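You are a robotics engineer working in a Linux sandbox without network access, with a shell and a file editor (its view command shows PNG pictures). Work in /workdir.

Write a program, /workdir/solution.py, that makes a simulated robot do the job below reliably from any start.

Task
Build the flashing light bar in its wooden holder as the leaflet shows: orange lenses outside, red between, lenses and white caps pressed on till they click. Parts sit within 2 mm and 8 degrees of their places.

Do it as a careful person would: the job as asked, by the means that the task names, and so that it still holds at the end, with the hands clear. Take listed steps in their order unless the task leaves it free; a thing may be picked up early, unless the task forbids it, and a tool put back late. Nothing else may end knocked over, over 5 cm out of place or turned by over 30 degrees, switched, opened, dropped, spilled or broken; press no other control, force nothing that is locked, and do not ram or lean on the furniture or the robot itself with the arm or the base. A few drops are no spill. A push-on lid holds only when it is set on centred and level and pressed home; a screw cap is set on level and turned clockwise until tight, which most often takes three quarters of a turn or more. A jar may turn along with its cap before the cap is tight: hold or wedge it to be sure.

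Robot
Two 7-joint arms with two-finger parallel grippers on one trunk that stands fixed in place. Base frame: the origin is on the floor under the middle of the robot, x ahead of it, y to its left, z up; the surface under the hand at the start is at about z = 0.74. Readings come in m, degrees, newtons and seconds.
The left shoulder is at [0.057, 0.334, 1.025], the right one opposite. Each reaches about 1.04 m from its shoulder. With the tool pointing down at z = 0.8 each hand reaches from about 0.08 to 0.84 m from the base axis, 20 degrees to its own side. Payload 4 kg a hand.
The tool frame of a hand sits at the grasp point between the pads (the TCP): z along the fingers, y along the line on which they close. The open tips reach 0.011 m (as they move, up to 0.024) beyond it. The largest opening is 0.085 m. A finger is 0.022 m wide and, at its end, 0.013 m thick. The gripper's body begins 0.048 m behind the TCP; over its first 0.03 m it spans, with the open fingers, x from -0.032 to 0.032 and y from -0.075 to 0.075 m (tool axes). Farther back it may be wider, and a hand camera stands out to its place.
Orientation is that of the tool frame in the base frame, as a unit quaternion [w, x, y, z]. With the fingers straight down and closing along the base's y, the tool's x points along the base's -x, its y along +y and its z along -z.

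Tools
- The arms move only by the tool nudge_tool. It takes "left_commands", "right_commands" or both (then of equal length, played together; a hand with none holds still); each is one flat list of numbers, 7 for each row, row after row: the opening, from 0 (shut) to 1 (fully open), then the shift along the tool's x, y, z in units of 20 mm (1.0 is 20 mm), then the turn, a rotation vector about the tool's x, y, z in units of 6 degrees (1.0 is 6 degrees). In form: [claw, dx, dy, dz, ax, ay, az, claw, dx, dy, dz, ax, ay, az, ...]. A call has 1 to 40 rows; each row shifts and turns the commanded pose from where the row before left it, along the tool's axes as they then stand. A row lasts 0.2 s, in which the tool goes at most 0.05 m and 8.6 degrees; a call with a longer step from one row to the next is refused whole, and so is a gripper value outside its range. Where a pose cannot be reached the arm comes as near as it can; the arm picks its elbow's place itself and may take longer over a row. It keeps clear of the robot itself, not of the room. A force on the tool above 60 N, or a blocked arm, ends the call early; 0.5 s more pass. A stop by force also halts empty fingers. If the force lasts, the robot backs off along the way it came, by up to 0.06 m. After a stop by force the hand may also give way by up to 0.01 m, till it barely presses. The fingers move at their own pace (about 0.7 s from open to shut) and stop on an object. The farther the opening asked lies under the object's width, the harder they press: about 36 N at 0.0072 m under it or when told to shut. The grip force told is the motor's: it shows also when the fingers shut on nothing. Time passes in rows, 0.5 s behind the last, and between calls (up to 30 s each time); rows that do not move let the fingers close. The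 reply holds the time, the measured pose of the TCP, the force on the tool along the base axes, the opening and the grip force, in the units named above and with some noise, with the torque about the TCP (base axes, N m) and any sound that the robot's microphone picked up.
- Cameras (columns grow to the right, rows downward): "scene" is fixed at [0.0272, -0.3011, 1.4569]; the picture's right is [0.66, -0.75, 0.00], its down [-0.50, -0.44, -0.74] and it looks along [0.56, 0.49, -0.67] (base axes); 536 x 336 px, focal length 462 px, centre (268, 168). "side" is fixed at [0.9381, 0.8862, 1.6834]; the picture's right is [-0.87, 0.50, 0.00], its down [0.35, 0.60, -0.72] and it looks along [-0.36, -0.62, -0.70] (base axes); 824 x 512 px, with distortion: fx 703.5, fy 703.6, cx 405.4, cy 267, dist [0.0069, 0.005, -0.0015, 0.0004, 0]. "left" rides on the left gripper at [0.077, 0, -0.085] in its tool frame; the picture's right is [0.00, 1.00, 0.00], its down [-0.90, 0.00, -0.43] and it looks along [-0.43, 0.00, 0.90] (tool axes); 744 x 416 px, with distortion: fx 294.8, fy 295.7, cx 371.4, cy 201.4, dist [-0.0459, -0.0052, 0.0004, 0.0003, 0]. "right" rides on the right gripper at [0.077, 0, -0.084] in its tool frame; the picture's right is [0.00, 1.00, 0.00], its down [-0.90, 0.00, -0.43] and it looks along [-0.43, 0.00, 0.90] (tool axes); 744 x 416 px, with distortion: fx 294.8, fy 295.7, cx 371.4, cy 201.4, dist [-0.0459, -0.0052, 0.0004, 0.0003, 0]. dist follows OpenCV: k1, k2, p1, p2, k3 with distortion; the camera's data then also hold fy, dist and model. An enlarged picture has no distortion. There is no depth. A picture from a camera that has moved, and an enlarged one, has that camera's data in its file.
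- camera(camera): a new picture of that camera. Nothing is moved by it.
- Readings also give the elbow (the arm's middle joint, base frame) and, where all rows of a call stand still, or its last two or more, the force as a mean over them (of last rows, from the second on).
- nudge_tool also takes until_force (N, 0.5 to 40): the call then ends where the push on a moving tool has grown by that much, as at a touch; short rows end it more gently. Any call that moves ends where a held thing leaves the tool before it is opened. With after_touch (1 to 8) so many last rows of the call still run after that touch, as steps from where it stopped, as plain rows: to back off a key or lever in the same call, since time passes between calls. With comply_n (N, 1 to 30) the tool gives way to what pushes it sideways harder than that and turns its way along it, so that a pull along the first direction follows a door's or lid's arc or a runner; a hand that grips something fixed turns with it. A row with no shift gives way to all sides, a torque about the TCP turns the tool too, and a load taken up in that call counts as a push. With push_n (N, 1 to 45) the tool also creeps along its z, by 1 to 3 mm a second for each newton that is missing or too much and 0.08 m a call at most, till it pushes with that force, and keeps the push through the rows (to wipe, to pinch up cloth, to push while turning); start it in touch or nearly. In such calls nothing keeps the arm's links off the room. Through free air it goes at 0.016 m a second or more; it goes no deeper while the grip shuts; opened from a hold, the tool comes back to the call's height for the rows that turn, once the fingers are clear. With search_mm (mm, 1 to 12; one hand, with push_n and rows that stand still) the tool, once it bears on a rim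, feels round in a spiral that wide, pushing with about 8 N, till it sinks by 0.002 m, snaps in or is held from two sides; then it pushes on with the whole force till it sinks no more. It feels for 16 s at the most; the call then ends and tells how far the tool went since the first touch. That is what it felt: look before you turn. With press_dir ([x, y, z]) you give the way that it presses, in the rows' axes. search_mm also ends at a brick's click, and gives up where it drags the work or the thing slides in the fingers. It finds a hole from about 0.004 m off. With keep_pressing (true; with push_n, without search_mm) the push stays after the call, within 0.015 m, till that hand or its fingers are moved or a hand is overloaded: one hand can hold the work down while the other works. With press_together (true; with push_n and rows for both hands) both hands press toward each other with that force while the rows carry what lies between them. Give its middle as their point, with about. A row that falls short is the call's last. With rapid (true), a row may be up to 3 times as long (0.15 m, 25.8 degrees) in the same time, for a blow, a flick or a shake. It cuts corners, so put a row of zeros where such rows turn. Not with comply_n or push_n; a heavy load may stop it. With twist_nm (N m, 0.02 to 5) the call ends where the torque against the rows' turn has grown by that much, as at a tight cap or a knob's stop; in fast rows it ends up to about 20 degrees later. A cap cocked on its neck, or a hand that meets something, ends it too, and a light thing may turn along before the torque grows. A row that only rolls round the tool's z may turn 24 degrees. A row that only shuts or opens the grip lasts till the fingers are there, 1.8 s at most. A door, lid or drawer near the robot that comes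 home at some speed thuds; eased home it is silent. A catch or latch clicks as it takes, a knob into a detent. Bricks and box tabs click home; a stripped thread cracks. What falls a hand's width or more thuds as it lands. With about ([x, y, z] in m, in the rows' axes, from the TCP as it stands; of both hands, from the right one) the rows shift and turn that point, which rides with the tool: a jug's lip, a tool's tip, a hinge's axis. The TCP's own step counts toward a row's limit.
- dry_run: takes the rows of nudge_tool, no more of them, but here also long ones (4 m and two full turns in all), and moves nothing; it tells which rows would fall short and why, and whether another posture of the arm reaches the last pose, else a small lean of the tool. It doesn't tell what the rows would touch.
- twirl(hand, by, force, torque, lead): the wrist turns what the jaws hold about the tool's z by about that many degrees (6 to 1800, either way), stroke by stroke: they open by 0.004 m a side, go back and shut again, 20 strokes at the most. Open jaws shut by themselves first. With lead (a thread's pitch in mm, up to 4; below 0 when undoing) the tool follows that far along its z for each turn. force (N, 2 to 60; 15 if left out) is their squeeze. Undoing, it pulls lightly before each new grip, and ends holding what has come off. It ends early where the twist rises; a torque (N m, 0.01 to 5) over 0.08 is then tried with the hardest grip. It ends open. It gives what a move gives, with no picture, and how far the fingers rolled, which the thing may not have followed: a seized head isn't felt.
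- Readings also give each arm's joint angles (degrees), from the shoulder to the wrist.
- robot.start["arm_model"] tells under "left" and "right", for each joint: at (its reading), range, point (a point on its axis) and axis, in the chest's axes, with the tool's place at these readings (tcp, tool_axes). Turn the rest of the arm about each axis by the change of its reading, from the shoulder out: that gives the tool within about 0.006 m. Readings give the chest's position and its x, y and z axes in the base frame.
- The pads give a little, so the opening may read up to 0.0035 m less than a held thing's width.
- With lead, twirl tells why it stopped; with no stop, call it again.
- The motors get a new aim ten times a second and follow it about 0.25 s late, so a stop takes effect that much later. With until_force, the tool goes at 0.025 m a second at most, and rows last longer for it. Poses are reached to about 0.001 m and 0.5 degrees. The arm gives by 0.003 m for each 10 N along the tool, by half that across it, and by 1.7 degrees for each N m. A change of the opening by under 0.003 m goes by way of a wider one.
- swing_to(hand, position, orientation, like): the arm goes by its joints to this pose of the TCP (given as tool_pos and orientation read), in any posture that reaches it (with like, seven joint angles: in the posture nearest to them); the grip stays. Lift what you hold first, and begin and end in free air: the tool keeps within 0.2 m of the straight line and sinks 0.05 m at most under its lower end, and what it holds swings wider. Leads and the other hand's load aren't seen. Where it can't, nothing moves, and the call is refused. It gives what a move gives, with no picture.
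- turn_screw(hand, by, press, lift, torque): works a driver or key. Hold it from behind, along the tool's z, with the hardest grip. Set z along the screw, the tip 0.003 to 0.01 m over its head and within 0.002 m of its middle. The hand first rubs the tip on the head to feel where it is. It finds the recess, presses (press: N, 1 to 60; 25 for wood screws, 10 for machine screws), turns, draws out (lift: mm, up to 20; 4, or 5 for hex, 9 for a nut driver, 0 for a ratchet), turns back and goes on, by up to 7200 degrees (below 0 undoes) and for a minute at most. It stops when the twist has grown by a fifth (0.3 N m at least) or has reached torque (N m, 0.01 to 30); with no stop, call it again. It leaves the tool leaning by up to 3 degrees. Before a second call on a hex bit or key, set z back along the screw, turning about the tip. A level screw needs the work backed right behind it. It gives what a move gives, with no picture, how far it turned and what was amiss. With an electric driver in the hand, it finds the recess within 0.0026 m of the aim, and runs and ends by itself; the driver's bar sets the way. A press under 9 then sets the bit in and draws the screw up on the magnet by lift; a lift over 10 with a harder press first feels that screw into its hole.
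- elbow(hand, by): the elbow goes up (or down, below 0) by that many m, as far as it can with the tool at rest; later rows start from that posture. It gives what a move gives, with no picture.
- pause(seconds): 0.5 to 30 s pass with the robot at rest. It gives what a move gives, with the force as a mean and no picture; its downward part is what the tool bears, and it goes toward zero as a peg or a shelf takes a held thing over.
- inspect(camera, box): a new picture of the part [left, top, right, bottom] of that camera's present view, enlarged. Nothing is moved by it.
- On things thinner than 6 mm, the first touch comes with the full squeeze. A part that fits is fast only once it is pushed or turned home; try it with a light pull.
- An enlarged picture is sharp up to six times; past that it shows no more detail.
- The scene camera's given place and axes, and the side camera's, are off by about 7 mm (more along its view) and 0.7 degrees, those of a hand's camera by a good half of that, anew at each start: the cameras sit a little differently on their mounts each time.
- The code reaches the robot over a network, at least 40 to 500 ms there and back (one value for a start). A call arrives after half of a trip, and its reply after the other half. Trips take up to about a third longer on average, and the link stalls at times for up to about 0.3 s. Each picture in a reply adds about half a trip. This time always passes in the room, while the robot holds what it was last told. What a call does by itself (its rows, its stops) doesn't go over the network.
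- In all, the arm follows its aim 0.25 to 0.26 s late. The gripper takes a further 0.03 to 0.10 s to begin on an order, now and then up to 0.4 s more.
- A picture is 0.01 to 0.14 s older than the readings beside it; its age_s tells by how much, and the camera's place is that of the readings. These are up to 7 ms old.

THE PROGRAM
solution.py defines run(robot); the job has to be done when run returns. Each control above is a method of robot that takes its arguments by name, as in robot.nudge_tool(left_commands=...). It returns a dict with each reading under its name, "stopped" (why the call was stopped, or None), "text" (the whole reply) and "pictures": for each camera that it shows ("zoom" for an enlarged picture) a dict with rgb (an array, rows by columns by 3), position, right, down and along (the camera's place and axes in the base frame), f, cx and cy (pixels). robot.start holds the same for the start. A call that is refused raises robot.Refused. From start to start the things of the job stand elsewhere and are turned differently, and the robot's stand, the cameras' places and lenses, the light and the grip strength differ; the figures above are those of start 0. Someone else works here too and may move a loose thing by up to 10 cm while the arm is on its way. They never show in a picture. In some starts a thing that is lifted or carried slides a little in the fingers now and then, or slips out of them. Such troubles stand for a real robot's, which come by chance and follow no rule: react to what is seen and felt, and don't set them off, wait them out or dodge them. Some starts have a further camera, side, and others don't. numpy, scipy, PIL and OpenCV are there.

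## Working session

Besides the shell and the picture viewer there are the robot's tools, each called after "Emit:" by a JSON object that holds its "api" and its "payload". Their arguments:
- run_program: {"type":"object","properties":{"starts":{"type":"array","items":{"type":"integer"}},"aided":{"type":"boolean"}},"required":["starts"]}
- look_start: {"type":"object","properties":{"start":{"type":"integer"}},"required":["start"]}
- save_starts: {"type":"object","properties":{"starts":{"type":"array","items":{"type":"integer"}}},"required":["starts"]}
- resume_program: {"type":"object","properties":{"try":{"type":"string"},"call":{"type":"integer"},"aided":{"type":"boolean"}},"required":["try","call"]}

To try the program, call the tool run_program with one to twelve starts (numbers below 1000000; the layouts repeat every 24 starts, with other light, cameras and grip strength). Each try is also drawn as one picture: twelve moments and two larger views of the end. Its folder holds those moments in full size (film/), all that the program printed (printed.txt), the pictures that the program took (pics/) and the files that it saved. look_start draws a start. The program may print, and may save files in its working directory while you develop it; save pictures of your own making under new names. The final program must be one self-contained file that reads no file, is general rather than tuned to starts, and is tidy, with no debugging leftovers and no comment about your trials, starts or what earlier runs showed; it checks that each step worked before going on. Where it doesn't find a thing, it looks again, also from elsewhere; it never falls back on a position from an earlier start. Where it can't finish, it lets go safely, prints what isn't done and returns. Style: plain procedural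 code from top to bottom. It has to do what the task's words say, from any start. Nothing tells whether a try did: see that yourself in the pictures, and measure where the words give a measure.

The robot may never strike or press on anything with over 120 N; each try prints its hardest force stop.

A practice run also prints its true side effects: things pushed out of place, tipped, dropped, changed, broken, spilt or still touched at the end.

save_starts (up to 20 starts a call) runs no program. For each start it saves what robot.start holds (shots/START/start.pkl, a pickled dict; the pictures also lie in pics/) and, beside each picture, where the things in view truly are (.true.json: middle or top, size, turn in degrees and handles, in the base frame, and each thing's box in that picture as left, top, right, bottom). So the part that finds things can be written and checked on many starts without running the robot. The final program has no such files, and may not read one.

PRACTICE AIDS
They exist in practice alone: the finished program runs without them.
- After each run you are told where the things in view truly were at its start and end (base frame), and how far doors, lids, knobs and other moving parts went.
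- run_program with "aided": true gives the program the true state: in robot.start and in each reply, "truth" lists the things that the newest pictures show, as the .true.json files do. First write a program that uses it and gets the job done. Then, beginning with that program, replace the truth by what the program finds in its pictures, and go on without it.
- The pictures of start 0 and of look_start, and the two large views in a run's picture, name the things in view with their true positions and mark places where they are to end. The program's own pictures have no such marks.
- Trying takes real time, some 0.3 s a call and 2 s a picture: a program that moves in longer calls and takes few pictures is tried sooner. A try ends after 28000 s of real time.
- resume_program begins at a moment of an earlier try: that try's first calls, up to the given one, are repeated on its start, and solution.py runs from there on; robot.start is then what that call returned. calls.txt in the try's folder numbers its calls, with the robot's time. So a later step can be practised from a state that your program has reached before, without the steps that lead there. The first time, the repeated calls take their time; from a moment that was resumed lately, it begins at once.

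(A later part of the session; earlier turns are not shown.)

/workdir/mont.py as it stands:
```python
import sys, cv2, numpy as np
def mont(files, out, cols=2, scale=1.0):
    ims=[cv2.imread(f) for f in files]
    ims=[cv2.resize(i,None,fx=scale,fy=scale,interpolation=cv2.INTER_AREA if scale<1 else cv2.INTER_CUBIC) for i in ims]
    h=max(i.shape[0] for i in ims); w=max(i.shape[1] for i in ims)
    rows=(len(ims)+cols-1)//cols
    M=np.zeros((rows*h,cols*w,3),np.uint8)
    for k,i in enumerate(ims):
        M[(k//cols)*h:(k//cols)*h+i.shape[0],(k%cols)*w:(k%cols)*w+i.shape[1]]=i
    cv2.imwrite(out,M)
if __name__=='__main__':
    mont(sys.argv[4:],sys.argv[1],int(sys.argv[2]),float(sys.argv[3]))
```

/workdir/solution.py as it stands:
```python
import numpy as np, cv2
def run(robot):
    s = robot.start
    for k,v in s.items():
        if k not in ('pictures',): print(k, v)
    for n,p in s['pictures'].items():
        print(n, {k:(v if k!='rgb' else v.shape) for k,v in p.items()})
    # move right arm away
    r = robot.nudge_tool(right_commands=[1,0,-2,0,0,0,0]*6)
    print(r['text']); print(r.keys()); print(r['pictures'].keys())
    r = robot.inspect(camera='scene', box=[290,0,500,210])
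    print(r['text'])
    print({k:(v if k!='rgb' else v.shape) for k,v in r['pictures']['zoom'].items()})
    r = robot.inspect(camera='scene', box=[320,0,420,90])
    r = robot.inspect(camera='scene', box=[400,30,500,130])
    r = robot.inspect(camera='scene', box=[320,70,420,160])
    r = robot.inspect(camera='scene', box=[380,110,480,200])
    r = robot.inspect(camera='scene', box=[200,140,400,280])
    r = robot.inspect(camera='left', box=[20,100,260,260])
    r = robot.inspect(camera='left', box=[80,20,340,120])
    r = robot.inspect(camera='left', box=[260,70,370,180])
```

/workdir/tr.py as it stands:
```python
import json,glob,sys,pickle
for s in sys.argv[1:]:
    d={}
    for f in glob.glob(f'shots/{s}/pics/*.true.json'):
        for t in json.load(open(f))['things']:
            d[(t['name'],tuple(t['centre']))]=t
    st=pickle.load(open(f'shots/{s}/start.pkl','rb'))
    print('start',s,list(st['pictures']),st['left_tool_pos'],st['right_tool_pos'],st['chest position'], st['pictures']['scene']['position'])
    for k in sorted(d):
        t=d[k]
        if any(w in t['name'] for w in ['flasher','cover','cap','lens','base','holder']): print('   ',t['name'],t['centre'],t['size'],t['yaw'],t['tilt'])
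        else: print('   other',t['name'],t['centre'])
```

View /workdir/tmp/a.png

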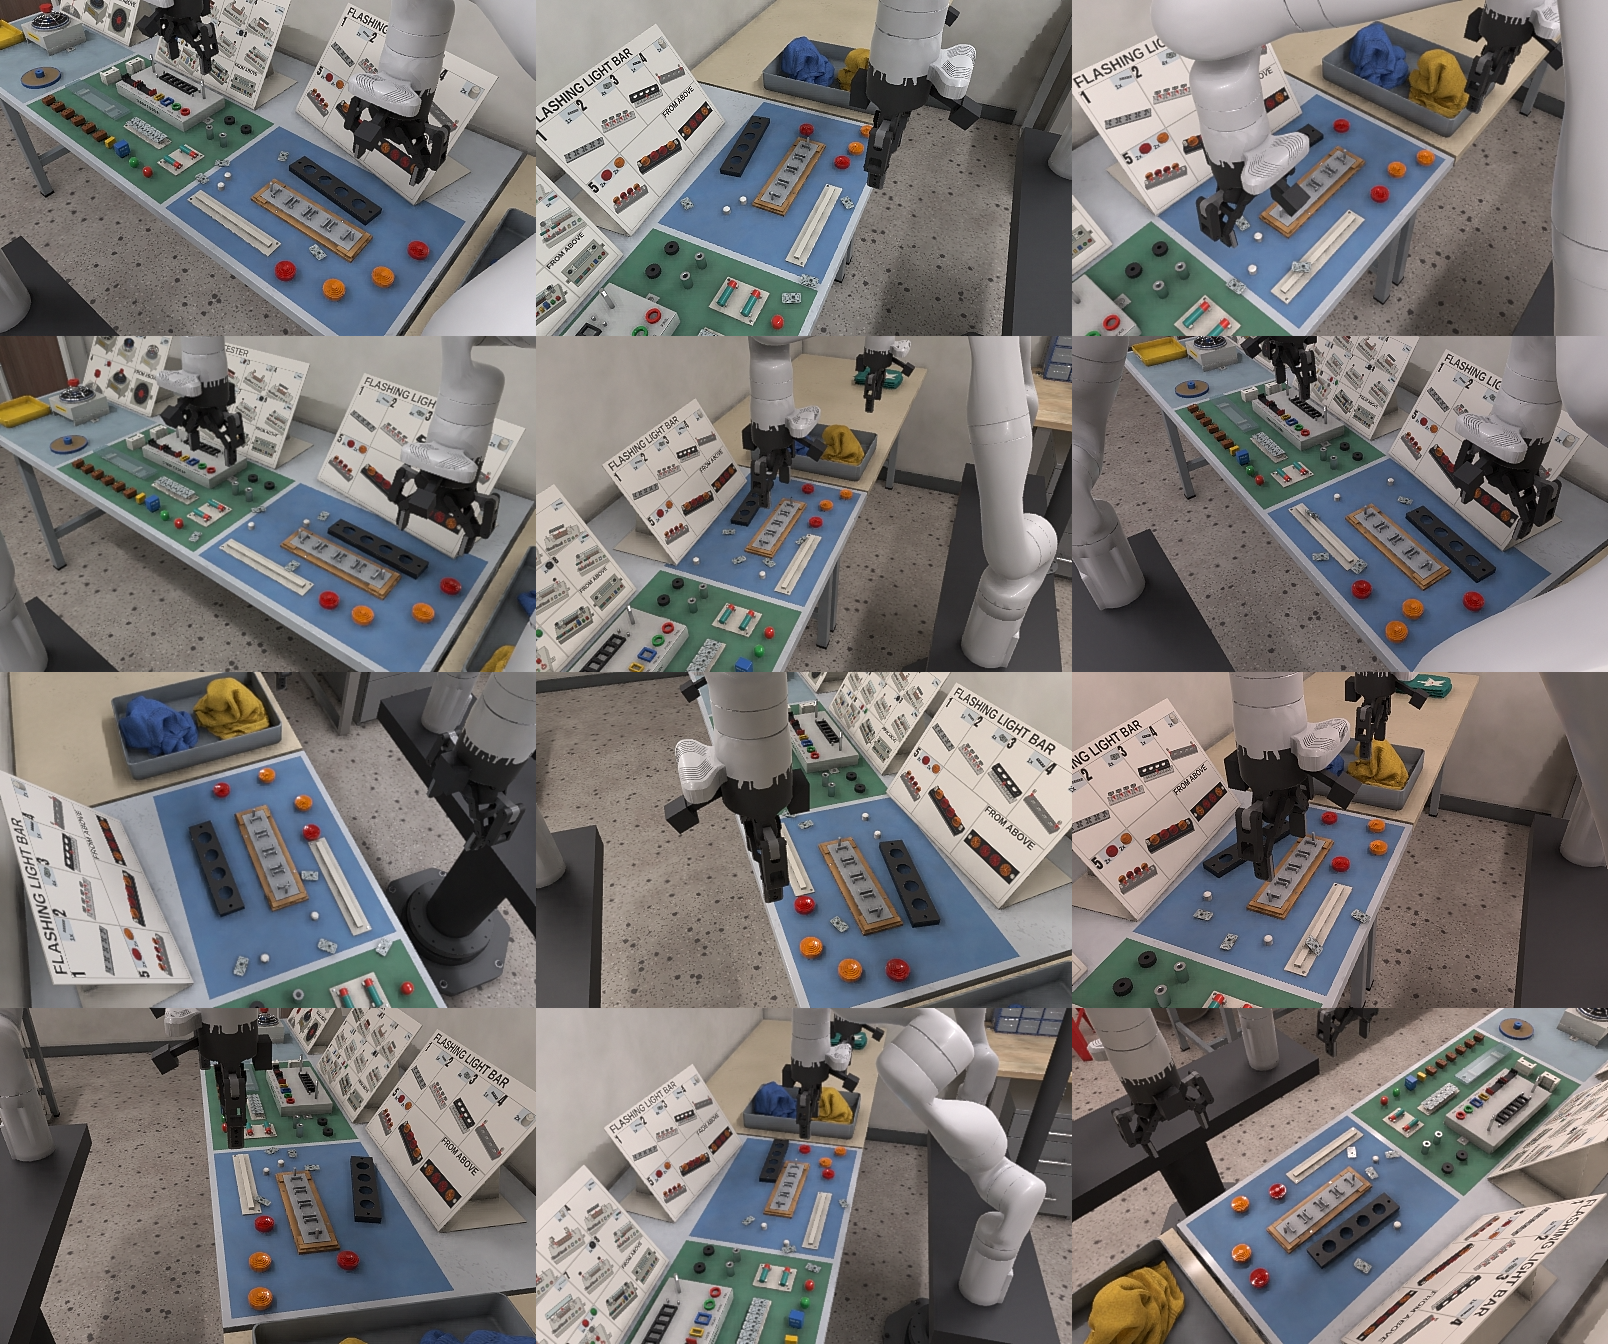

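```bash
cd /workdir; python3 tr.py 0 5 6 7 8 9 10 11 | grep -v "other.*\(lamp\|cell\|sleeve\|relay\|shirt\)" | cut -c1-150; grep -h -o '{"name": "grey back[^}]*}' shots/*/pics/*.true.json; python3 - <<'EOF'
import pickle
st=pickle.load(open('/workdir/shots/0/start.pkl','rb'))
print(st.keys()); import pprint; pprint.pprint(st['arm_model'])
EOF
```

```text
start 0 ['scene', 'right', 'left', 'side'] [0.5527, 0.3524, 1.0067] [0.5343, -0.0991, 1.0097] [-0.0, -0.0, 1.0249] [ 0.0272 -0.3011  1.4569]
    black front cover [0.674, 0.064, 0.748] [0.226, 0.052, 0.016] 83.0 0
    flasher unit [0.511, 0.308, 0.743] [0.034, 0.021, 0.006] 83.0 0
    flasher unit [0.513, -0.011, 0.743] [0.034, 0.021, 0.006] 75.0 0
    flasher unit [0.579, 0.31, 0.743] [0.034, 0.021, 0.006] -54.0 0
    flasher unit [0.689, 0.218, 0.743] [0.034, 0.021, 0.006] -155.0 0
    orange lens [0.461, -0.085, 0.75] [0.039, 0.039, 0.02] -69.0 0
    orange lens [0.541, -0.137, 0.75] [0.039, 0.039, 0.02] -85.0 0
    red lens [0.436, 0.006, 0.75] [0.039, 0.039, 0.02] -78.0 0
    red lens [0.638, -0.157, 0.75] [0.039, 0.039, 0.02] -104.0 0
    white post cap [0.519, 0.255, 0.747] [0.015, 0.015, 0.014] -63.0 0
    white post cap [0.552, 0.267, 0.747] [0.015, 0.015, 0.014] -91.0 0
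start 5 ['scene', 'right', 'left', 'side'] [0.5022, 0.3755, 1.023] [0.5305, -0.1165, 1.021] [-0.0001, -0.0, 1.0248] [ 0.0729 -0.3666  1.4465]
    black front cover [0.669, 0.039, 0.748] [0.226, 0.052, 0.016] -94.0 0
    flasher unit [0.423, 0.167, 0.743] [0.034, 0.021, 0.006] 149.0 0
    flasher unit [0.47, 0.097, 0.745] [0.034, 0.021, 0.006] -167.0 14
    flasher unit [0.477, 0.281, 0.752] [0.034, 0.021, 0.006] 136.0 34
    flasher unit [0.689, 0.197, 0.743] [0.034, 0.021, 0.006] 119.0 0
    orange lens [0.427, -0.064, 0.75] [0.039, 0.039, 0.02] -87.0 0
    orange lens [0.484, -0.046, 0.75] [0.039, 0.039, 0.02] -85.0 0
    red lens [0.436, 0.046, 0.75] [0.039, 0.039, 0.02] -91.0 0
    red lens [0.589, -0.101, 0.75] [0.039, 0.039, 0.02] 146.0 0
    white post cap [0.562, 0.299, 0.747] [0.015, 0.015, 0.014] 172.0 0
    white post cap [0.707, 0.269, 0.747] [0.015, 0.015, 0.014] -107.0 0
start 6 ['scene', 'right', 'left', 'side'] [0.4407, 0.131, 1.0889] [0.5242, -0.3489, 1.0062] [0.0, 0.0001, 1.0248] [0.7875 0.3827 1.5711]
    black front cover [0.743, -0.105, 0.748] [0.226, 0.052, 0.016] -88.0 0
    flasher unit [0.489, 0.174, 0.743] [0.034, 0.021, 0.006] -145.0 0
    flasher unit [0.563, -0.017, 0.743] [0.034, 0.021, 0.006] -24.0 0
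    flasher unit [0.59, 0.137, 0.743] [0.034, 0.021, 0.006] -42.0 0
    flasher unit [0.757, 0.117, 0.743] [0.034, 0.021, 0.006] 54.0 0
   other grey back plate [0.625, -0.095, 0.763]
   other grey basket [0.67, -0.53, 0.77]
    orange lens [0.504, -0.195, 0.75] [0.039, 0.039, 0.02] -104.0 0
    orange lens [0.556, -0.304, 0.75] [0.039, 0.039, 0.02] -119.0 0
    red lens [0.519, -0.112, 0.75] [0.039, 0.039, 0.02] -119.0 0
    red lens [0.671, -0.298, 0.75] [0.039, 0.039, 0.02] 155.0 0
    white post cap [0.59, 0.073, 0.747] [0.015, 0.015, 0.014] -89.0 0
    white post cap [0.711, 0.119, 0.747] [0.015, 0.015, 0.014] -55.0 0
start 7 ['scene', 'right', 'left', 'side'] [0.502, 0.3102, 0.9959] [0.4514, -0.088, 1.034] [-0.0001, -0.0002, 1.0246] [ 0.3811 -0.4901  1.4281]
    black front cover [0.772, 0.075, 0.748] [0.226, 0.052, 0.016] 81.0 0
    flasher unit [0.506, 0.269, 0.743] [0.034, 0.021, 0.006] 158.0 0
    flasher unit [0.602, 0.013, 0.743] [0.034, 0.021, 0.006] -69.0 0
    flasher unit [0.606, 0.36, 0.743] [0.034, 0.021, 0.006] -37.0 0
    flasher unit [0.631, 0.311, 0.743] [0.034, 0.021, 0.006] 14.0 0
    orange lens [0.535, -0.024, 0.75] [0.039, 0.039, 0.02] -89.0 0
    orange lens [0.582, -0.088, 0.75] [0.039, 0.039, 0.02] -114.0 0
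    red lens [0.553, 0.072, 0.75] [0.039, 0.039, 0.02] -101.0 0
    red lens [0.659, -0.111, 0.75] [0.039, 0.039, 0.02] -115.0 0
    white post cap [0.774, 0.223, 0.747] [0.015, 0.015, 0.014] -105.0 0
    white post cap [0.774, 0.292, 0.747] [0.015, 0.015, 0.014] -67.0 0
start 8 ['scene', 'right', 'left', 'side'] [0.4998, 0.213, 1.0251] [0.5091, -0.1898, 0.9898] [-0.0, -0.0001, 1.0246] [0.282  0.6097 1.3692]
    black front cover [0.75, -0.091, 0.748] [0.226, 0.052, 0.016] -110.0 0
    flasher unit [0.455, 0.025, 0.743] [0.034, 0.021, 0.006] -19.0 0
    flasher unit [0.505, 0.128, 0.753] [0.034, 0.021, 0.006] -8.0 41
    flasher unit [0.651, 0.167, 0.743] [0.034, 0.021, 0.006] 95.0 0
    flasher unit [0.73, 0.127, 0.743] [0.034, 0.021, 0.006] -178.0 0
   other grey back plate [0.625, -0.045, 0.763]
    orange lens [0.483, -0.181, 0.75] [0.039, 0.039, 0.02] -94.0 0
    orange lens [0.512, -0.26, 0.75] [0.039, 0.039, 0.02] -102.0 0
    red lens [0.541, -0.097, 0.75] [0.039, 0.039, 0.02] -30.0 0
    red lens [0.628, -0.251, 0.75] [0.039, 0.039, 0.02] 121.0 0
    white post cap [0.587, 0.141, 0.747] [0.015, 0.015, 0.014] -60.0 0
    white post cap [0.75, 0.083, 0.747] [0.015, 0.015, 0.014] -122.0 0
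start 9 ['scene', 'right', 'left', 'side'] [0.4958, 0.2227, 1.002] [0.5237, -0.1445, 1.0352] [0.0001, -0.0001, 1.0248] [ 0.4943 -0.7072  1.3474]
    black front cover [0.821, 0.054, 0.748] [0.226, 0.052, 0.016] -105.0 0
    flasher unit [0.592, 0.04, 0.745] [0.034, 0.021, 0.006] -36.0 14
    flasher unit [0.644, 0.24, 0.743] [0.034, 0.021, 0.006] 33.0 0
    flasher unit [0.692, 0.219, 0.743] [0.034, 0.021, 0.006] -92.0 0
    flasher unit [0.726, 0.15, 0.743] [0.034, 0.021, 0.006] -4.0 0
    orange lens [0.55, -0.221, 0.75] [0.039, 0.039, 0.02] -95.0 0
    orange lens [0.561, -0.139, 0.75] [0.039, 0.039, 0.02] -88.0 0
    red lens [0.584, -0.039, 0.75] [0.039, 0.039, 0.02] -97.0 0
    red lens [0.717, -0.16, 0.75] [0.039, 0.039, 0.02] -78.0 0
    white post cap [0.616, 0.147, 0.747] [0.015, 0.015, 0.014] -114.0 0
    white post cap [0.656, 0.175, 0.747] [0.015, 0.015, 0.014] -61.0 0
start 10 ['scene', 'right', 'left', 'side'] [0.4732, 0.2663, 1.0898] [0.4474, -0.106, 1.0621] [-0.0, 0.0, 1.025] [0.3047 1.1005 1.564 ]
    black front cover [0.649, -0.074, 0.748] [0.226, 0.052, 0.016] 93.0 0
    flasher unit [0.406, 0.093, 0.743] [0.034, 0.021, 0.006] 118.0 0
    flasher unit [0.443, 0.349, 0.743] [0.034, 0.021, 0.006] -14.0 0
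    flasher unit [0.514, 0.301, 0.743] [0.034, 0.021, 0.006] 26.0 0
    flasher unit [0.645, 0.219, 0.743] [0.034, 0.021, 0.006] -117.0 0
   other grey back plate [0.575, 0.055, 0.763]
    orange lens [0.453, -0.162, 0.75] [0.039, 0.039, 0.02] -74.0 0
    orange lens [0.489, -0.088, 0.75] [0.039, 0.039, 0.02] -89.0 0
    red lens [0.47, -0.029, 0.75] [0.039, 0.039, 0.02] -94.0 0
    red lens [0.568, -0.15, 0.75] [0.039, 0.039, 0.02] -135.0 0
    white post cap [0.525, 0.285, 0.747] [0.015, 0.015, 0.014] -59.0 0
    white post cap [0.597, 0.234, 0.747] [0.015, 0.015, 0.014] 133.0 0
start 11 ['scene', 'right', 'left', 'side'] [0.4518, 0.3022, 1.0273] [0.4513, -0.0882, 1.0356] [0.0001, 0.0001, 1.0247] [ 0.9623 -0.2091  1.5382]
    black front cover [0.669, 0.12, 0.748] [0.226, 0.052, 0.016] -93.0 0
    flasher unit [0.505, 0.27, 0.743] [0.034, 0.021, 0.006] 140.0 0
    flasher unit [0.581, 0.34, 0.743] [0.034, 0.021, 0.006] 55.0 0
    flasher unit [0.586, 0.259, 0.743] [0.034, 0.021, 0.006] 163.0 0
    flasher unit [0.741, 0.072, 0.743] [0.034, 0.021, 0.006] -167.0 0
    orange lens [0.446, -0.027, 0.75] [0.039, 0.039, 0.02] -105.0 0
    orange lens [0.549, -0.096, 0.75] [0.039, 0.039, 0.02] -126.0 0
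    red lens [0.477, 0.057, 0.75] [0.039, 0.039, 0.02] -70.0 0
    red lens [0.619, -0.101, 0.75] [0.039, 0.039, 0.02] -95.0 0
    white post cap [0.565, 0.295, 0.747] [0.015, 0.015, 0.014] -90.0 0
    white post cap [0.727, 0.194, 0.747] [0.015, 0.015, 0.014] -102.0 0
{"name": "grey back plate", "centre": [0.675, -0.045, 0.763], "size": [0.226, 0.052, 0.03], "yaw": -90.0, "tilt": 0, "foot_top_z": [0.748, 0.778], "box": [173, 262, 310, 290]}
{"name": "grey back plate", "centre": [0.675, -0.045, 0.763], "size": [0.226, 0.052, 0.03], "yaw": -90.0, "tilt": 0, "foot_top_z": [0.748, 0.778], "box": [421, 245, 584, 278]}
{"name": "grey back plate", "centre": [0.675, -0.045, 0.763], "size": [0.226, 0.052, 0.03], "yaw": -90.0, "tilt": 0, "foot_top_z": [0.748, 0.778], "box": [224, 137, 283, 207]}
{"name": "grey back plate", "centre": [0.675, -0.045, 0.763], "size": [0.226, 0.052, 0.03], "yaw": -90.0, "tilt": 0, "foot_top_z": [0.748, 0.778], "box": [450, 274, 541, 374]}
{"name": "grey back plate", "centre": [0.575, 0.055, 0.763], "size": [0.226, 0.052, 0.03], "yaw": -90.0, "tilt": 0, "foot_top_z": [0.748, 0.778], "box": [159, 174, 306, 206]}
{"name": "grey back plate", "centre": [0.575, 0.055, 0.763], "size": [0.226, 0.052, 0.03], "yaw": -90.0, "tilt": 0, "foot_top_z": [0.748, 0.778], "box": [402, 197, 552, 229]}
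{"name": "grey back plate", "centre": [0.575, 0.055, 0.763], "size": [0.226, 0.052, 0.03], "yaw": -90.0, "tilt": 0, "foot_top_z": [0.748, 0.778], "box": [233, 151, 269, 203]}
{"name": "grey back plate", "centre": [0.575, 0.055, 0.763], "size": [0.226, 0.052, 0.03], "yaw": -90.0, "tilt": 0, "foot_top_z": [0.748, 0.778], "box": [264, 274, 375, 378]}
{"name": "grey back plate", "centre": [0.625, -0.095, 0.763], "size": [0.226, 0.052, 0.03], "yaw": -90.0, "tilt": 0, "foot_top_z": [0.748, 0.778], "box": [166, 219, 305, 246]}
{"name": "grey back plate", "centre": [0.625, -0.095, 0.763], "size": [0.226, 0.052, 0.03], "yaw": -90.0, "tilt": 0, "foot_top_z": [0.748, 0.778], "box": [474, 190, 649, 227]}
{"name": "grey back plate", "centre": [0.625, -0.095, 0.763], "size": [0.226, 0.052, 0.03], "yaw": -90.0, "tilt": 0, "foot_top_z": [0.748, 0.778], "box": [242, 137, 300, 229]}
{"name": "grey back plate", "centre": [0.625, -0.095, 0.763], "size": [0.226, 0.052, 0.03], "yaw": -90.0, "tilt": 0, "foot_top_z": [0.748, 0.778], "box": [412, 265, 462, 390]}
{"name": "grey back plate", "centre": [0.625, -0.045, 0.763], "size": [0.226, 0.052, 0.03], "yaw": -90.0, "tilt": 0, "foot_top_z": [0.748, 0.778], "box": [109, 205, 272, 240]}
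{"name": "grey back plate", "centre": [0.625, -0.045, 0.763], "size": [0.226, 0.052, 0.03], "yaw": -90.0, "tilt": 0, "foot_top_z": [0.748, 0.778], "box": [395, 209, 571, 248]}
{"name": "grey back plate", "centre": [0.625, -0.045, 0.763], "size": [0.226, 0.052, 0.03], "yaw": -90.0, "tilt": 0, "foot_top_z": [0.748, 0.778], "box": [184, 160, 254, 237]}
{"name": "grey back plate", "centre": [0.625, -0.045, 0.763], "size": [0.226, 0.052, 0.03], "yaw": -90.0, "tilt": 0, "foot_top_z": [0.748, 0.778], "box": [377, 264, 493, 379]}
dict_keys(['stopped', 'text', 'clock', 'left_tool_pos', 'left_orientation', 'left_ft_force', 'left_wrist_torque', 'left_grip_width', 'left_grip_force', 'left_joint angles', 'left_elbow', 'right_tool_pos', 'right_orientation', 'right_ft_force', 'right_wrist_torque', 'right_grip_width', 'right_grip_force', 'right_joint angles', 'right_elbow', 'chest position', 'chest axes', 'pictures', 'arm_model'])
{'left': {'at': [-36.86, 42.6, -68.0, 77.17, 39.04, 85.14, 151.72],
          'axis': [[0.0, 0.0, -1.0],
                   [-0.5999, 0.8001, 0.0],
                   [0.5416, 0.4061, 0.7361],
                   [0.3214, 0.7091, -0.6276],
                   [0.8777, -0.4719, -0.0838],
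                   [0.4736, 0.8807, 0.0001],
                   [0.0009, -0.0004, -1.0]],
          'point': [[0.06, 0.33, -0.1284],
                    [0.0568, 0.3343, 0.0],
                    [0.1669, 0.4248, 0.1549],
                    [0.2788, 0.5057, 0.3137],
                    [0.4597, 0.4028, 0.3003],
                    [0.5525, 0.3527, 0.2914],
                    [0.5526, 0.3525, 0.1239]],
          'range': [[-175.0, 175.0],
                    [-126.0, 126.0],
                    [-175.0, 175.0],
                    [2.0, 145.0],
                    [-175.0, 175.0],
                    [-117.0, 117.0],
                    [-175.0, 175.0]],
          'slides': [False, False, False, False, False, False, False],
          'tcp': [0.5527, 0.3524, -0.0181],
          'tool_axes': [[-1.0, -0.0002, -0.0009],
                        [-0.0002, 1.0, -0.0004],
                        [0.0009, -0.0004, -1.0]]},
 'right': {'at': [7.59, 35.66, -34.58, 69.49, 19.62, 80.48, 139.76],
           'axis': [[0.0, 0.0, 1.0],
                    [-0.1321, 0.9912, 0.0],
                    [-0.5778, -0.077, -0.8125],
                    [-0.5659, 0.7552, 0.3309],
                    [-0.7533, -0.6367, 0.1648],
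                    [-0.6456, 0.7637, -0.0004],
                    [-0.0007, -0.0001, 1.0]],
           'point': [[0.06, -0.33, -0.1284],
                     [0.0607, -0.3353, 0.0],
                     [0.1831, -0.3255, 0.1709],
                     [0.3011, -0.3044, 0.344],
                     [0.4545, -0.1669, 0.3118],
                     [0.5342, -0.0993, 0.2943],
                     [0.5342, -0.0992, 0.1268]],
           'range': [[-175.0, 175.0],
                     [-126.0, 126.0],
                     [-175.0, 175.0],
                     [2.0, 145.0],
                     [-175.0, 175.0],
                     [-117.0, 117.0],
                     [-175.0, 175.0]],
           'slides': [False, False, False, False, False, False, False],
           'tcp': [0.5343, -0.0992, -0.0152],
           'tool_axes': [[-1.0, 0.0005, -0.0007],
                         [0.0005, 1.0, 0.0001],
                         [0.0007, 0.0001, -1.0]]}}
```

Emit:
{"api": "look_start", "payload": {"start": 1}}

```text
clock: 0.0
left_tool_pos: [0.4274, 0.17, 1.0569]
left_orientation: [0.0, 0.0, 1.0, 0.0]
left_ft_force: [0.0, 0.0, 0.0]
left_wrist_torque: [-0.02, 0.03, -0.01]
left_grip_width: 0.0853
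left_grip_force: 0.2
left_joint angles: [-5.7, 16.7, -38.9, 88.7, 10.6, 78.3, 145.9]
left_elbow: [0.1772, 0.3475, 1.4291]
right_tool_pos: [0.4932, -0.2291, 1.0029]
right_orientation: [0.001, 0.001, 1.0, 0.0]
right_ft_force: [0.5, 0.0, 0.2]
right_wrist_torque: [-0.02, 0.0, 0.0]
right_grip_width: 0.0853
right_grip_force: 0.0
right_joint angles: [-24.4, 33.1, -61.7, 87.7, 29.7, 76.9, 139.8]
right_elbow: [0.2621, -0.4319, 1.3802]
chest position: [0.0, 0.0, 1.0247]
chest axes: [[1.0, -0.0002, 0.0], [0.0002, 1.0, 0.0], [0.0, 0.0, 1.0]]
pictures: runs/003_start1/pics/000_scene.png, runs/003_start1/pics/000_right.png, runs/003_start1/pics/000_left.png, runs/003_start1/pics/000_side.png
```

View /workdir/runs/003_start1/pics/000_left.png

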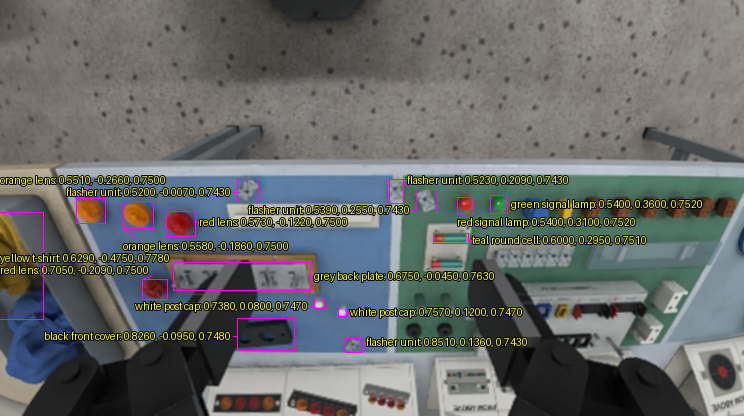

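View /workdir/runs/002_start0/film.png

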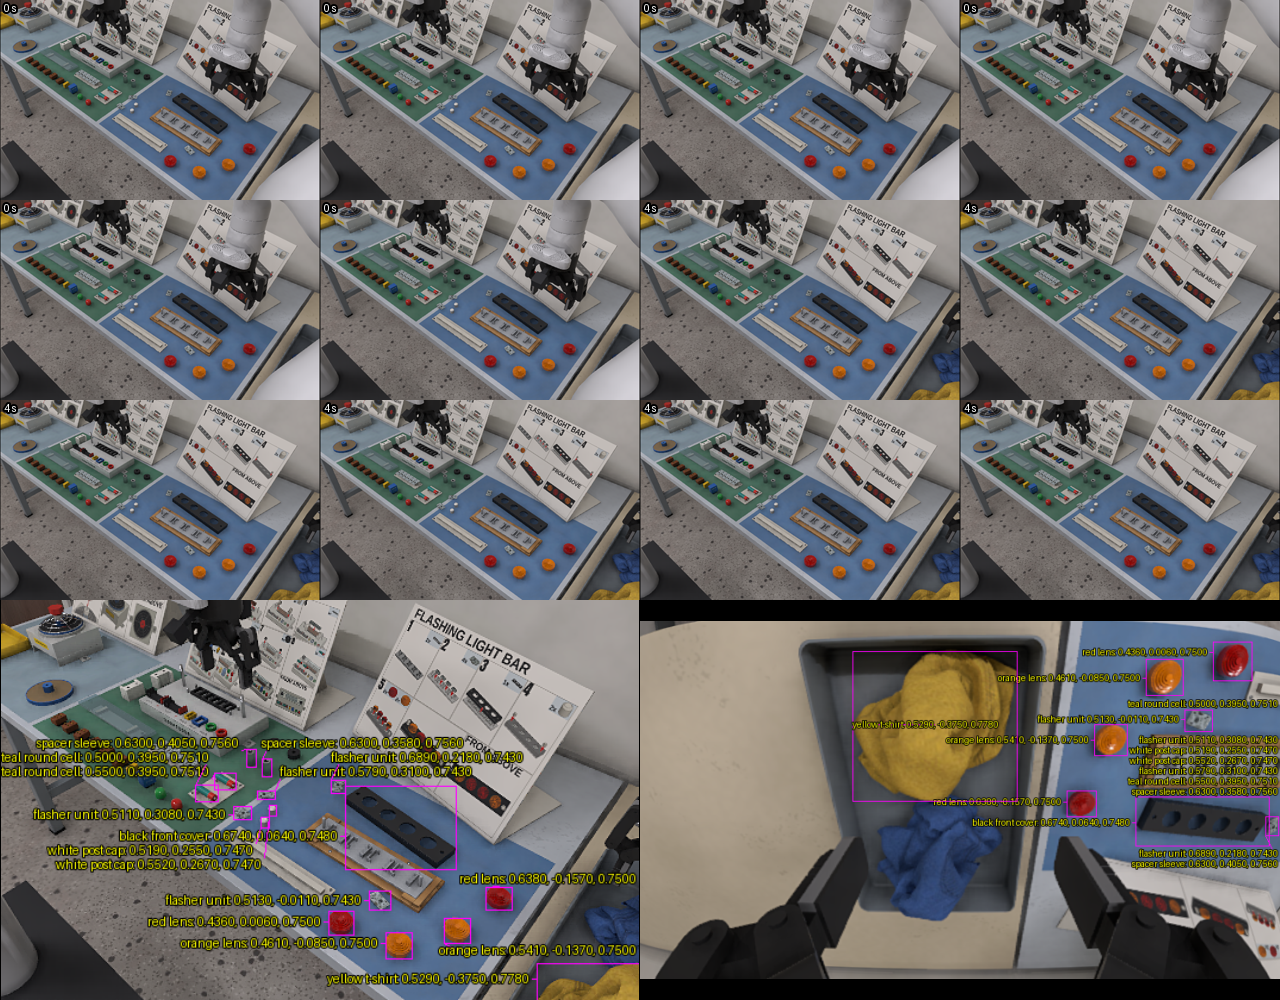

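```bash
cd /workdir; cat > devlib.py <<'EOF'
import numpy as np, cv2, pickle, time
from scipy.spatial.transform import Rotation as Rot
np.set_printoptions(precision=4, suppress=True, linewidth=200)
S = {}
def note(r):
    for k, v in r.items():
        if k not in ('pictures',): S[k] = v
    return r
def pose(h):
    q = S[h + '_orientation']
    return np.array(S[h + '_tool_pos'], float), Rot.from_quat([q[1], q[2], q[3], q[0]]).as_matrix()
def down(yaw, lean=0.0, lean_dir=0.0):
    R = Rot.from_euler('z', yaw, degrees=True).as_matrix() @ np.diag([-1., 1, -1])
    ax = np.array([np.sin(np.radians(lean_dir)), -np.cos(np.radians(lean_dir)), 0])
    return Rot.from_rotvec(ax * np.radians(lean)).as_matrix() @ R
def rows_to(p0, R0, p1, R1, grip, step=0.04, ang=8.0):
    w = Rot.from_matrix(R0.T @ R1).as_rotvec()
    n = max(1, int(np.ceil(max(np.linalg.norm(p1 - p0) / step, np.degrees(np.linalg.norm(w)) / ang))))
    rows = []
    for k in range(n):
        Rk = R0 @ Rot.from_rotvec(w * k / n).as_matrix()
        rows.append([grip, *(Rk.T @ (p1 - p0) / n / 0.02), *(np.degrees(w) / n / 6)])
    return rows
def send(robot, h, rows, **kw):
    for i in range(0, len(rows), 40):
        r = note(robot.nudge_tool(**{h + '_commands': [float(x) for row in rows[i:i + 40] for x in row]}, **kw))
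        if r['stopped']: print('STOPPED', r['stopped']); break
    return r
def move(robot, h, p, R, grip, step=0.04, fix=0, **kw):
    p = np.array(p, float)
    r = send(robot, h, rows_to(*pose(h), p, R, grip, step), **kw)
    for _ in range(fix):
        r = send(robot, h, rows_to(*pose(h), p, R, grip, step), **kw)
    return r
def err(h, p, R):
    q, Q = pose(h)
    return (q - p) * 1000, np.degrees(Rot.from_matrix(Q @ R.T).as_rotvec())
LOG = []
def shot(robot, cam, box=None, tag=''):
    r = note(robot.inspect(camera=cam, box=[int(b) for b in box]) if box is not None else robot.camera(camera=cam))
    pic = r['pictures']['zoom' if box is not None else cam]
    LOG.append(dict(tag=tag, cam=cam, box=box, pic=pic, state={k: v for k, v in S.items() if k not in ('text', 'arm_model')}))
    return pic
def dump():
    pickle.dump(LOG, open('log.pkl', 'wb'))
def truth(name):
    return [t for t in S['truth'] if name in t['name']]
EOF
cat > e1.py <<'EOF'
def run(robot):
    note(robot.start)
    T = list(S['truth'])
    move(robot,'right',[0.45,-0.35,1.0],down(0),1)
    h='left'
    c=np.array([0.575,0.105,0.75])
    for yaw,z,off in [(0,0.87,0.015),(0,0.81,0.03),(-90,0.87,0.0),(-180,0.87,0.0)]:
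        R=down(yaw)
        p=np.array([c[0],c[1],z])-R[:,0]*off
        if yaw==-180: move(robot,h,p,down(-135),1)
        r=move(robot,h,p,R,1); print(yaw,err(h,p,R))
        r=move(robot,h,p,R,1); print(yaw,err(h,p,R))
        r=move(robot,h,p,R,1); print(yaw,err(h,p,R)); print(r['text'])
        shot(robot,h)
        if z<0.82:
            for x in (130,250,370,490):
                shot(robot,h,[x,130,x+124,200+0])
            shot(robot,h,[124,100,372,240]); shot(robot,h,[372,100,620,240])
            move(robot,h,p+[0,0,0.06],R,1)
        elif yaw==-90: shot(robot,h,[250,20,500,300])
        else: shot(robot,h,[180,100,560,280])
    move(robot,h,[0.55,0.25,0.87],down(-90),1)
    move(robot,h,[0.55,0.30,0.83],down(0),1)
    shot(robot,h)
    dump()
EOF
cat devlib.py e1.py > solution.py
```

```text
(no output)
```

Emit:
{"api": "run_program", "payload": {"starts": [0], "aided": true}}

```text
start 0: the program ran to its end; ended at 26 s after 31 calls; force stops 0; side effects: none; picture: runs/004_start0/film.png
truly, at the start (base frame, m): flasher unit middle [0.513, -0.011, 0.743], turned 75.0 degrees; flasher unit middle [0.511, 0.308, 0.743], turned 83.0 degrees; flasher unit middle [0.579, 0.31, 0.743], turned -54.0 degrees; flasher unit middle [0.689, 0.218, 0.743], turned -155.0 degrees; black front cover middle [0.674, 0.064, 0.748], turned 83.0 degrees; white post cap middle [0.519, 0.255, 0.747], turned -63.0 degrees; white post cap middle [0.552, 0.267, 0.747], turned -91.0 degrees; orange lens middle [0.461, -0.085, 0.75], turned -69.0 degrees; red lens middle [0.436, 0.006, 0.75], turned -78.0 degrees; red lens middle [0.638, -0.157, 0.75], turned -104.0 degrees; orange lens middle [0.541, -0.137, 0.75], turned -85.0 degrees; teal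 round cell middle [0.55, 0.395, 0.751], turned -90.0 degrees; spacer sleeve middle [0.63, 0.358, 0.756], turned -90.0 degrees; teal round cell middle [0.5, 0.395, 0.751], turned -90.0 degrees; spacer sleeve middle [0.63, 0.405, 0.756], turned -90.0 degrees; red signal lamp middle [0.44, 0.41, 0.752], turned -89.0 degrees
truly, at the end (base frame, m): flasher unit middle [0.513, -0.011, 0.743], turned 75.0 degrees; flasher unit middle [0.511, 0.308, 0.743], turned 83.0 degrees; flasher unit middle [0.579, 0.31, 0.743], turned -54.0 degrees; flasher unit middle [0.689, 0.218, 0.743], turned -155.0 degrees; black front cover middle [0.674, 0.064, 0.748], turned 83.0 degrees; white post cap middle [0.519, 0.255, 0.747], turned -63.0 degrees; white post cap middle [0.552, 0.267, 0.747], turned -91.0 degrees; orange lens middle [0.461, -0.085, 0.75], turned -69.0 degrees; red lens middle [0.436, 0.006, 0.75], turned -78.0 degrees; red lens middle [0.638, -0.157, 0.75], turned -104.0 degrees; orange lens middle [0.541, -0.137, 0.75], turned -85.0 degrees; teal round cell middle [0.55, 0.395, 0.751], turned -90.0 degrees; spacer sleeve middle [0.63, 0.358, 0.756], turned -90.0 degrees; teal round cell middle [0.5, 0.395, 0.751], turned -90.0 degrees; spacer sleeve middle [0.63, 0.405, 0.756], turned -90.0 degrees; red signal lamp middle [0.44, 0.41, 0.752], turned -89.0 degrees
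 11.2, 67.9, 171.6]
right_elbow: [0.1627, -0.4, 1.4295]
left joints allow a turn about the tool's z of: [50.0, -360.0]
chest position: [-0.0, -0.0, 1.0249]
chest axes: [[1.0, 0.0, 0.0], [0.0, 1.0, 0.0], [0.0, 0.0, 1.0]]
-90 (array([11.5, -0.2, -0.6]), array([-0.1636,  0.3273, 27.3255]))
-90 (array([11.6, -0.3, -0.5]), array([-0.1636,  0.3272, 26.9126]))
-90 (array([11.6, -0.1, -0.6]), array([-0.1636,  0.1636, 26.9126]))
clock: 18.0
left_tool_pos: [0.5866, 0.1049, 0.8694]
left_orientation: [0.0, 0.523, 0.852, -0.002]
left_ft_force: [-0.1, 0.2, 0.2]
left_wrist_torque: [0.02, 0.01, 0.04]
left_grip_width: 0.0854
left_grip_force: 0.1
left_joint angles: [-5.1, 83.9, -107.0, 71.7, 89.1, 107.9, 175.4]
left_elbow: [0.474, 0.3832, 1.0761]
left hand out of reach, approached as far as the arm can: row 1 (row 1: joint 7 at its end (1 is at the shoulder); short by 0.003 m and 7.0 degrees)
right_tool_pos: [0.4492, -0.3505, 1.0006]
right_orientation: [0.0, 0.0, 1.0, 0.0]
right_ft_force: [0.7, 1.0, 0.1]
right_wrist_torque: [-0.01, 0.02, 0.01]
right_grip_width: 0.085
right_grip_force: 0.1
right_joint angles: [-31.4, 17.5, -36.8, 98.3, 11.2, 67.9, 171.6]
right_elbow: [0.16, -0.3995, 1.4281]
left joints allow a turn about the tool's z of: [0.0, -350.0]
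chest position: [-0.0, -0.0, 1.0249]
chest axes: [[1.0, 0.0, 0.0], [0.0, 1.0, 0.0], [0.0, 0.0, 1.0]]
-180 (array([11.5, -0.1, -0.6]), array([ -0.    ,   0.2744, 116.9125]))
-180 (array([11.5, -0.1, -0.6]), array([ -0.    ,   0.2744, 116.9125]))
-180 (array([11.5, -0.1, -0.6]), array([ -0.    ,   0.2744, 116.9125]))
clock: 21.8
left_tool_pos: [0.5865, 0.1049, 0.8694]
left_orientation: [0.0, 0.523, 0.852, -0.002]
left_ft_force: [0.8, -0.3, 0.6]
left_wrist_torque: [0.02, 0.02, -0.02]
left_grip_width: 0.0854
left_grip_force: 0.1
left_joint angles: [-5.1, 83.9, -107.0, 71.7, 89.1, 107.9, 175.4]
left_elbow: [0.474, 0.3832, 1.0761]
left hand out of reach, approached as far as the arm can: row 1 (row 1: joint 7 at its end (1 is at the shoulder); short by 0.001 m and 8.0 degrees)
right_tool_pos: [0.4492, -0.3505, 1.0006]
right_orientation: [0.0, 0.0, 1.0, 0.0]
right_ft_force: [0.0, 0.1, 0.0]
right_wrist_torque: [0.01, 0.02, 0.02]
right_grip_width: 0.085
right_grip_force: 0.0
right_joint angles: [-31.4, 17.5, -36.8, 98.3, 11.2, 67.9, 171.6]
right_elbow: [0.16, -0.3995, 1.4281]
left joints allow a turn about the tool's z of: [0.0, -350.0]
chest position: [-0.0, -0.0, 1.0249]
chest axes: [[1.0, 0.0, 0.0], [0.0, 1.0, 0.0], [0.0, 0.0, 1.0]]
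```

```bash
cd /workdir; ls runs/004_start0 runs/004_start0/pics | grep -v json; grep -A0 "array" runs/004_start0/printed.txt; P=runs/004_start0/pics; python3 mont.py tmp/a.png 2 1 $(ls $P/*.png | grep -v 000_ | head -10)
```

```text
runs/004_start0:
calls.txt
film
film.png
log.pkl
pics
printed.txt
solution.py

runs/004_start0/pics:
000_left.png
000_right.png
000_scene.png
000_side.png
006_left.png
007_zoom.png
012_left.png
013_zoom.png
014_zoom.png
015_zoom.png
016_zoom.png
017_zoom.png
018_zoom.png
024_left.png
025_zoom.png
031_left.png
032_zoom.png
035_left.png
0 (array([ 0.1,  1.1, -2. ]), array([ 0.    , -0.1146,  0.    ]))
0 (array([-0.9, -1.1, -0.7]), array([0., 0., 0.]))
0 (array([1. , 0.7, 0.8]), array([ 0.    , -0.1146,  0.    ]))
--
0 (array([ 0.3, -2.3,  2.7]), array([0.    , 0.2292, 0.    ]))
0 (array([-0.2,  0.7,  0.3]), array([0.    , 0.1146, 0.    ]))
0 (array([-0.3,  0.6,  0.1]), array([0.    , 0.1146, 0.    ]))
--
-90 (array([11.5, -0.2, -0.6]), array([-0.1636,  0.3273, 27.3255]))
-90 (array([11.6, -0.3, -0.5]), array([-0.1636,  0.3272, 26.9126]))
-90 (array([11.6, -0.1, -0.6]), array([-0.1636,  0.1636, 26.9126]))
--
-180 (array([11.5, -0.1, -0.6]), array([ -0.    ,   0.2744, 116.9125]))
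-180 (array([11.5, -0.1, -0.6]), array([ -0.    ,   0.2744, 116.9125]))
-180 (array([11.5, -0.1, -0.6]), array([ -0.    ,   0.2744, 116.9125]))
```

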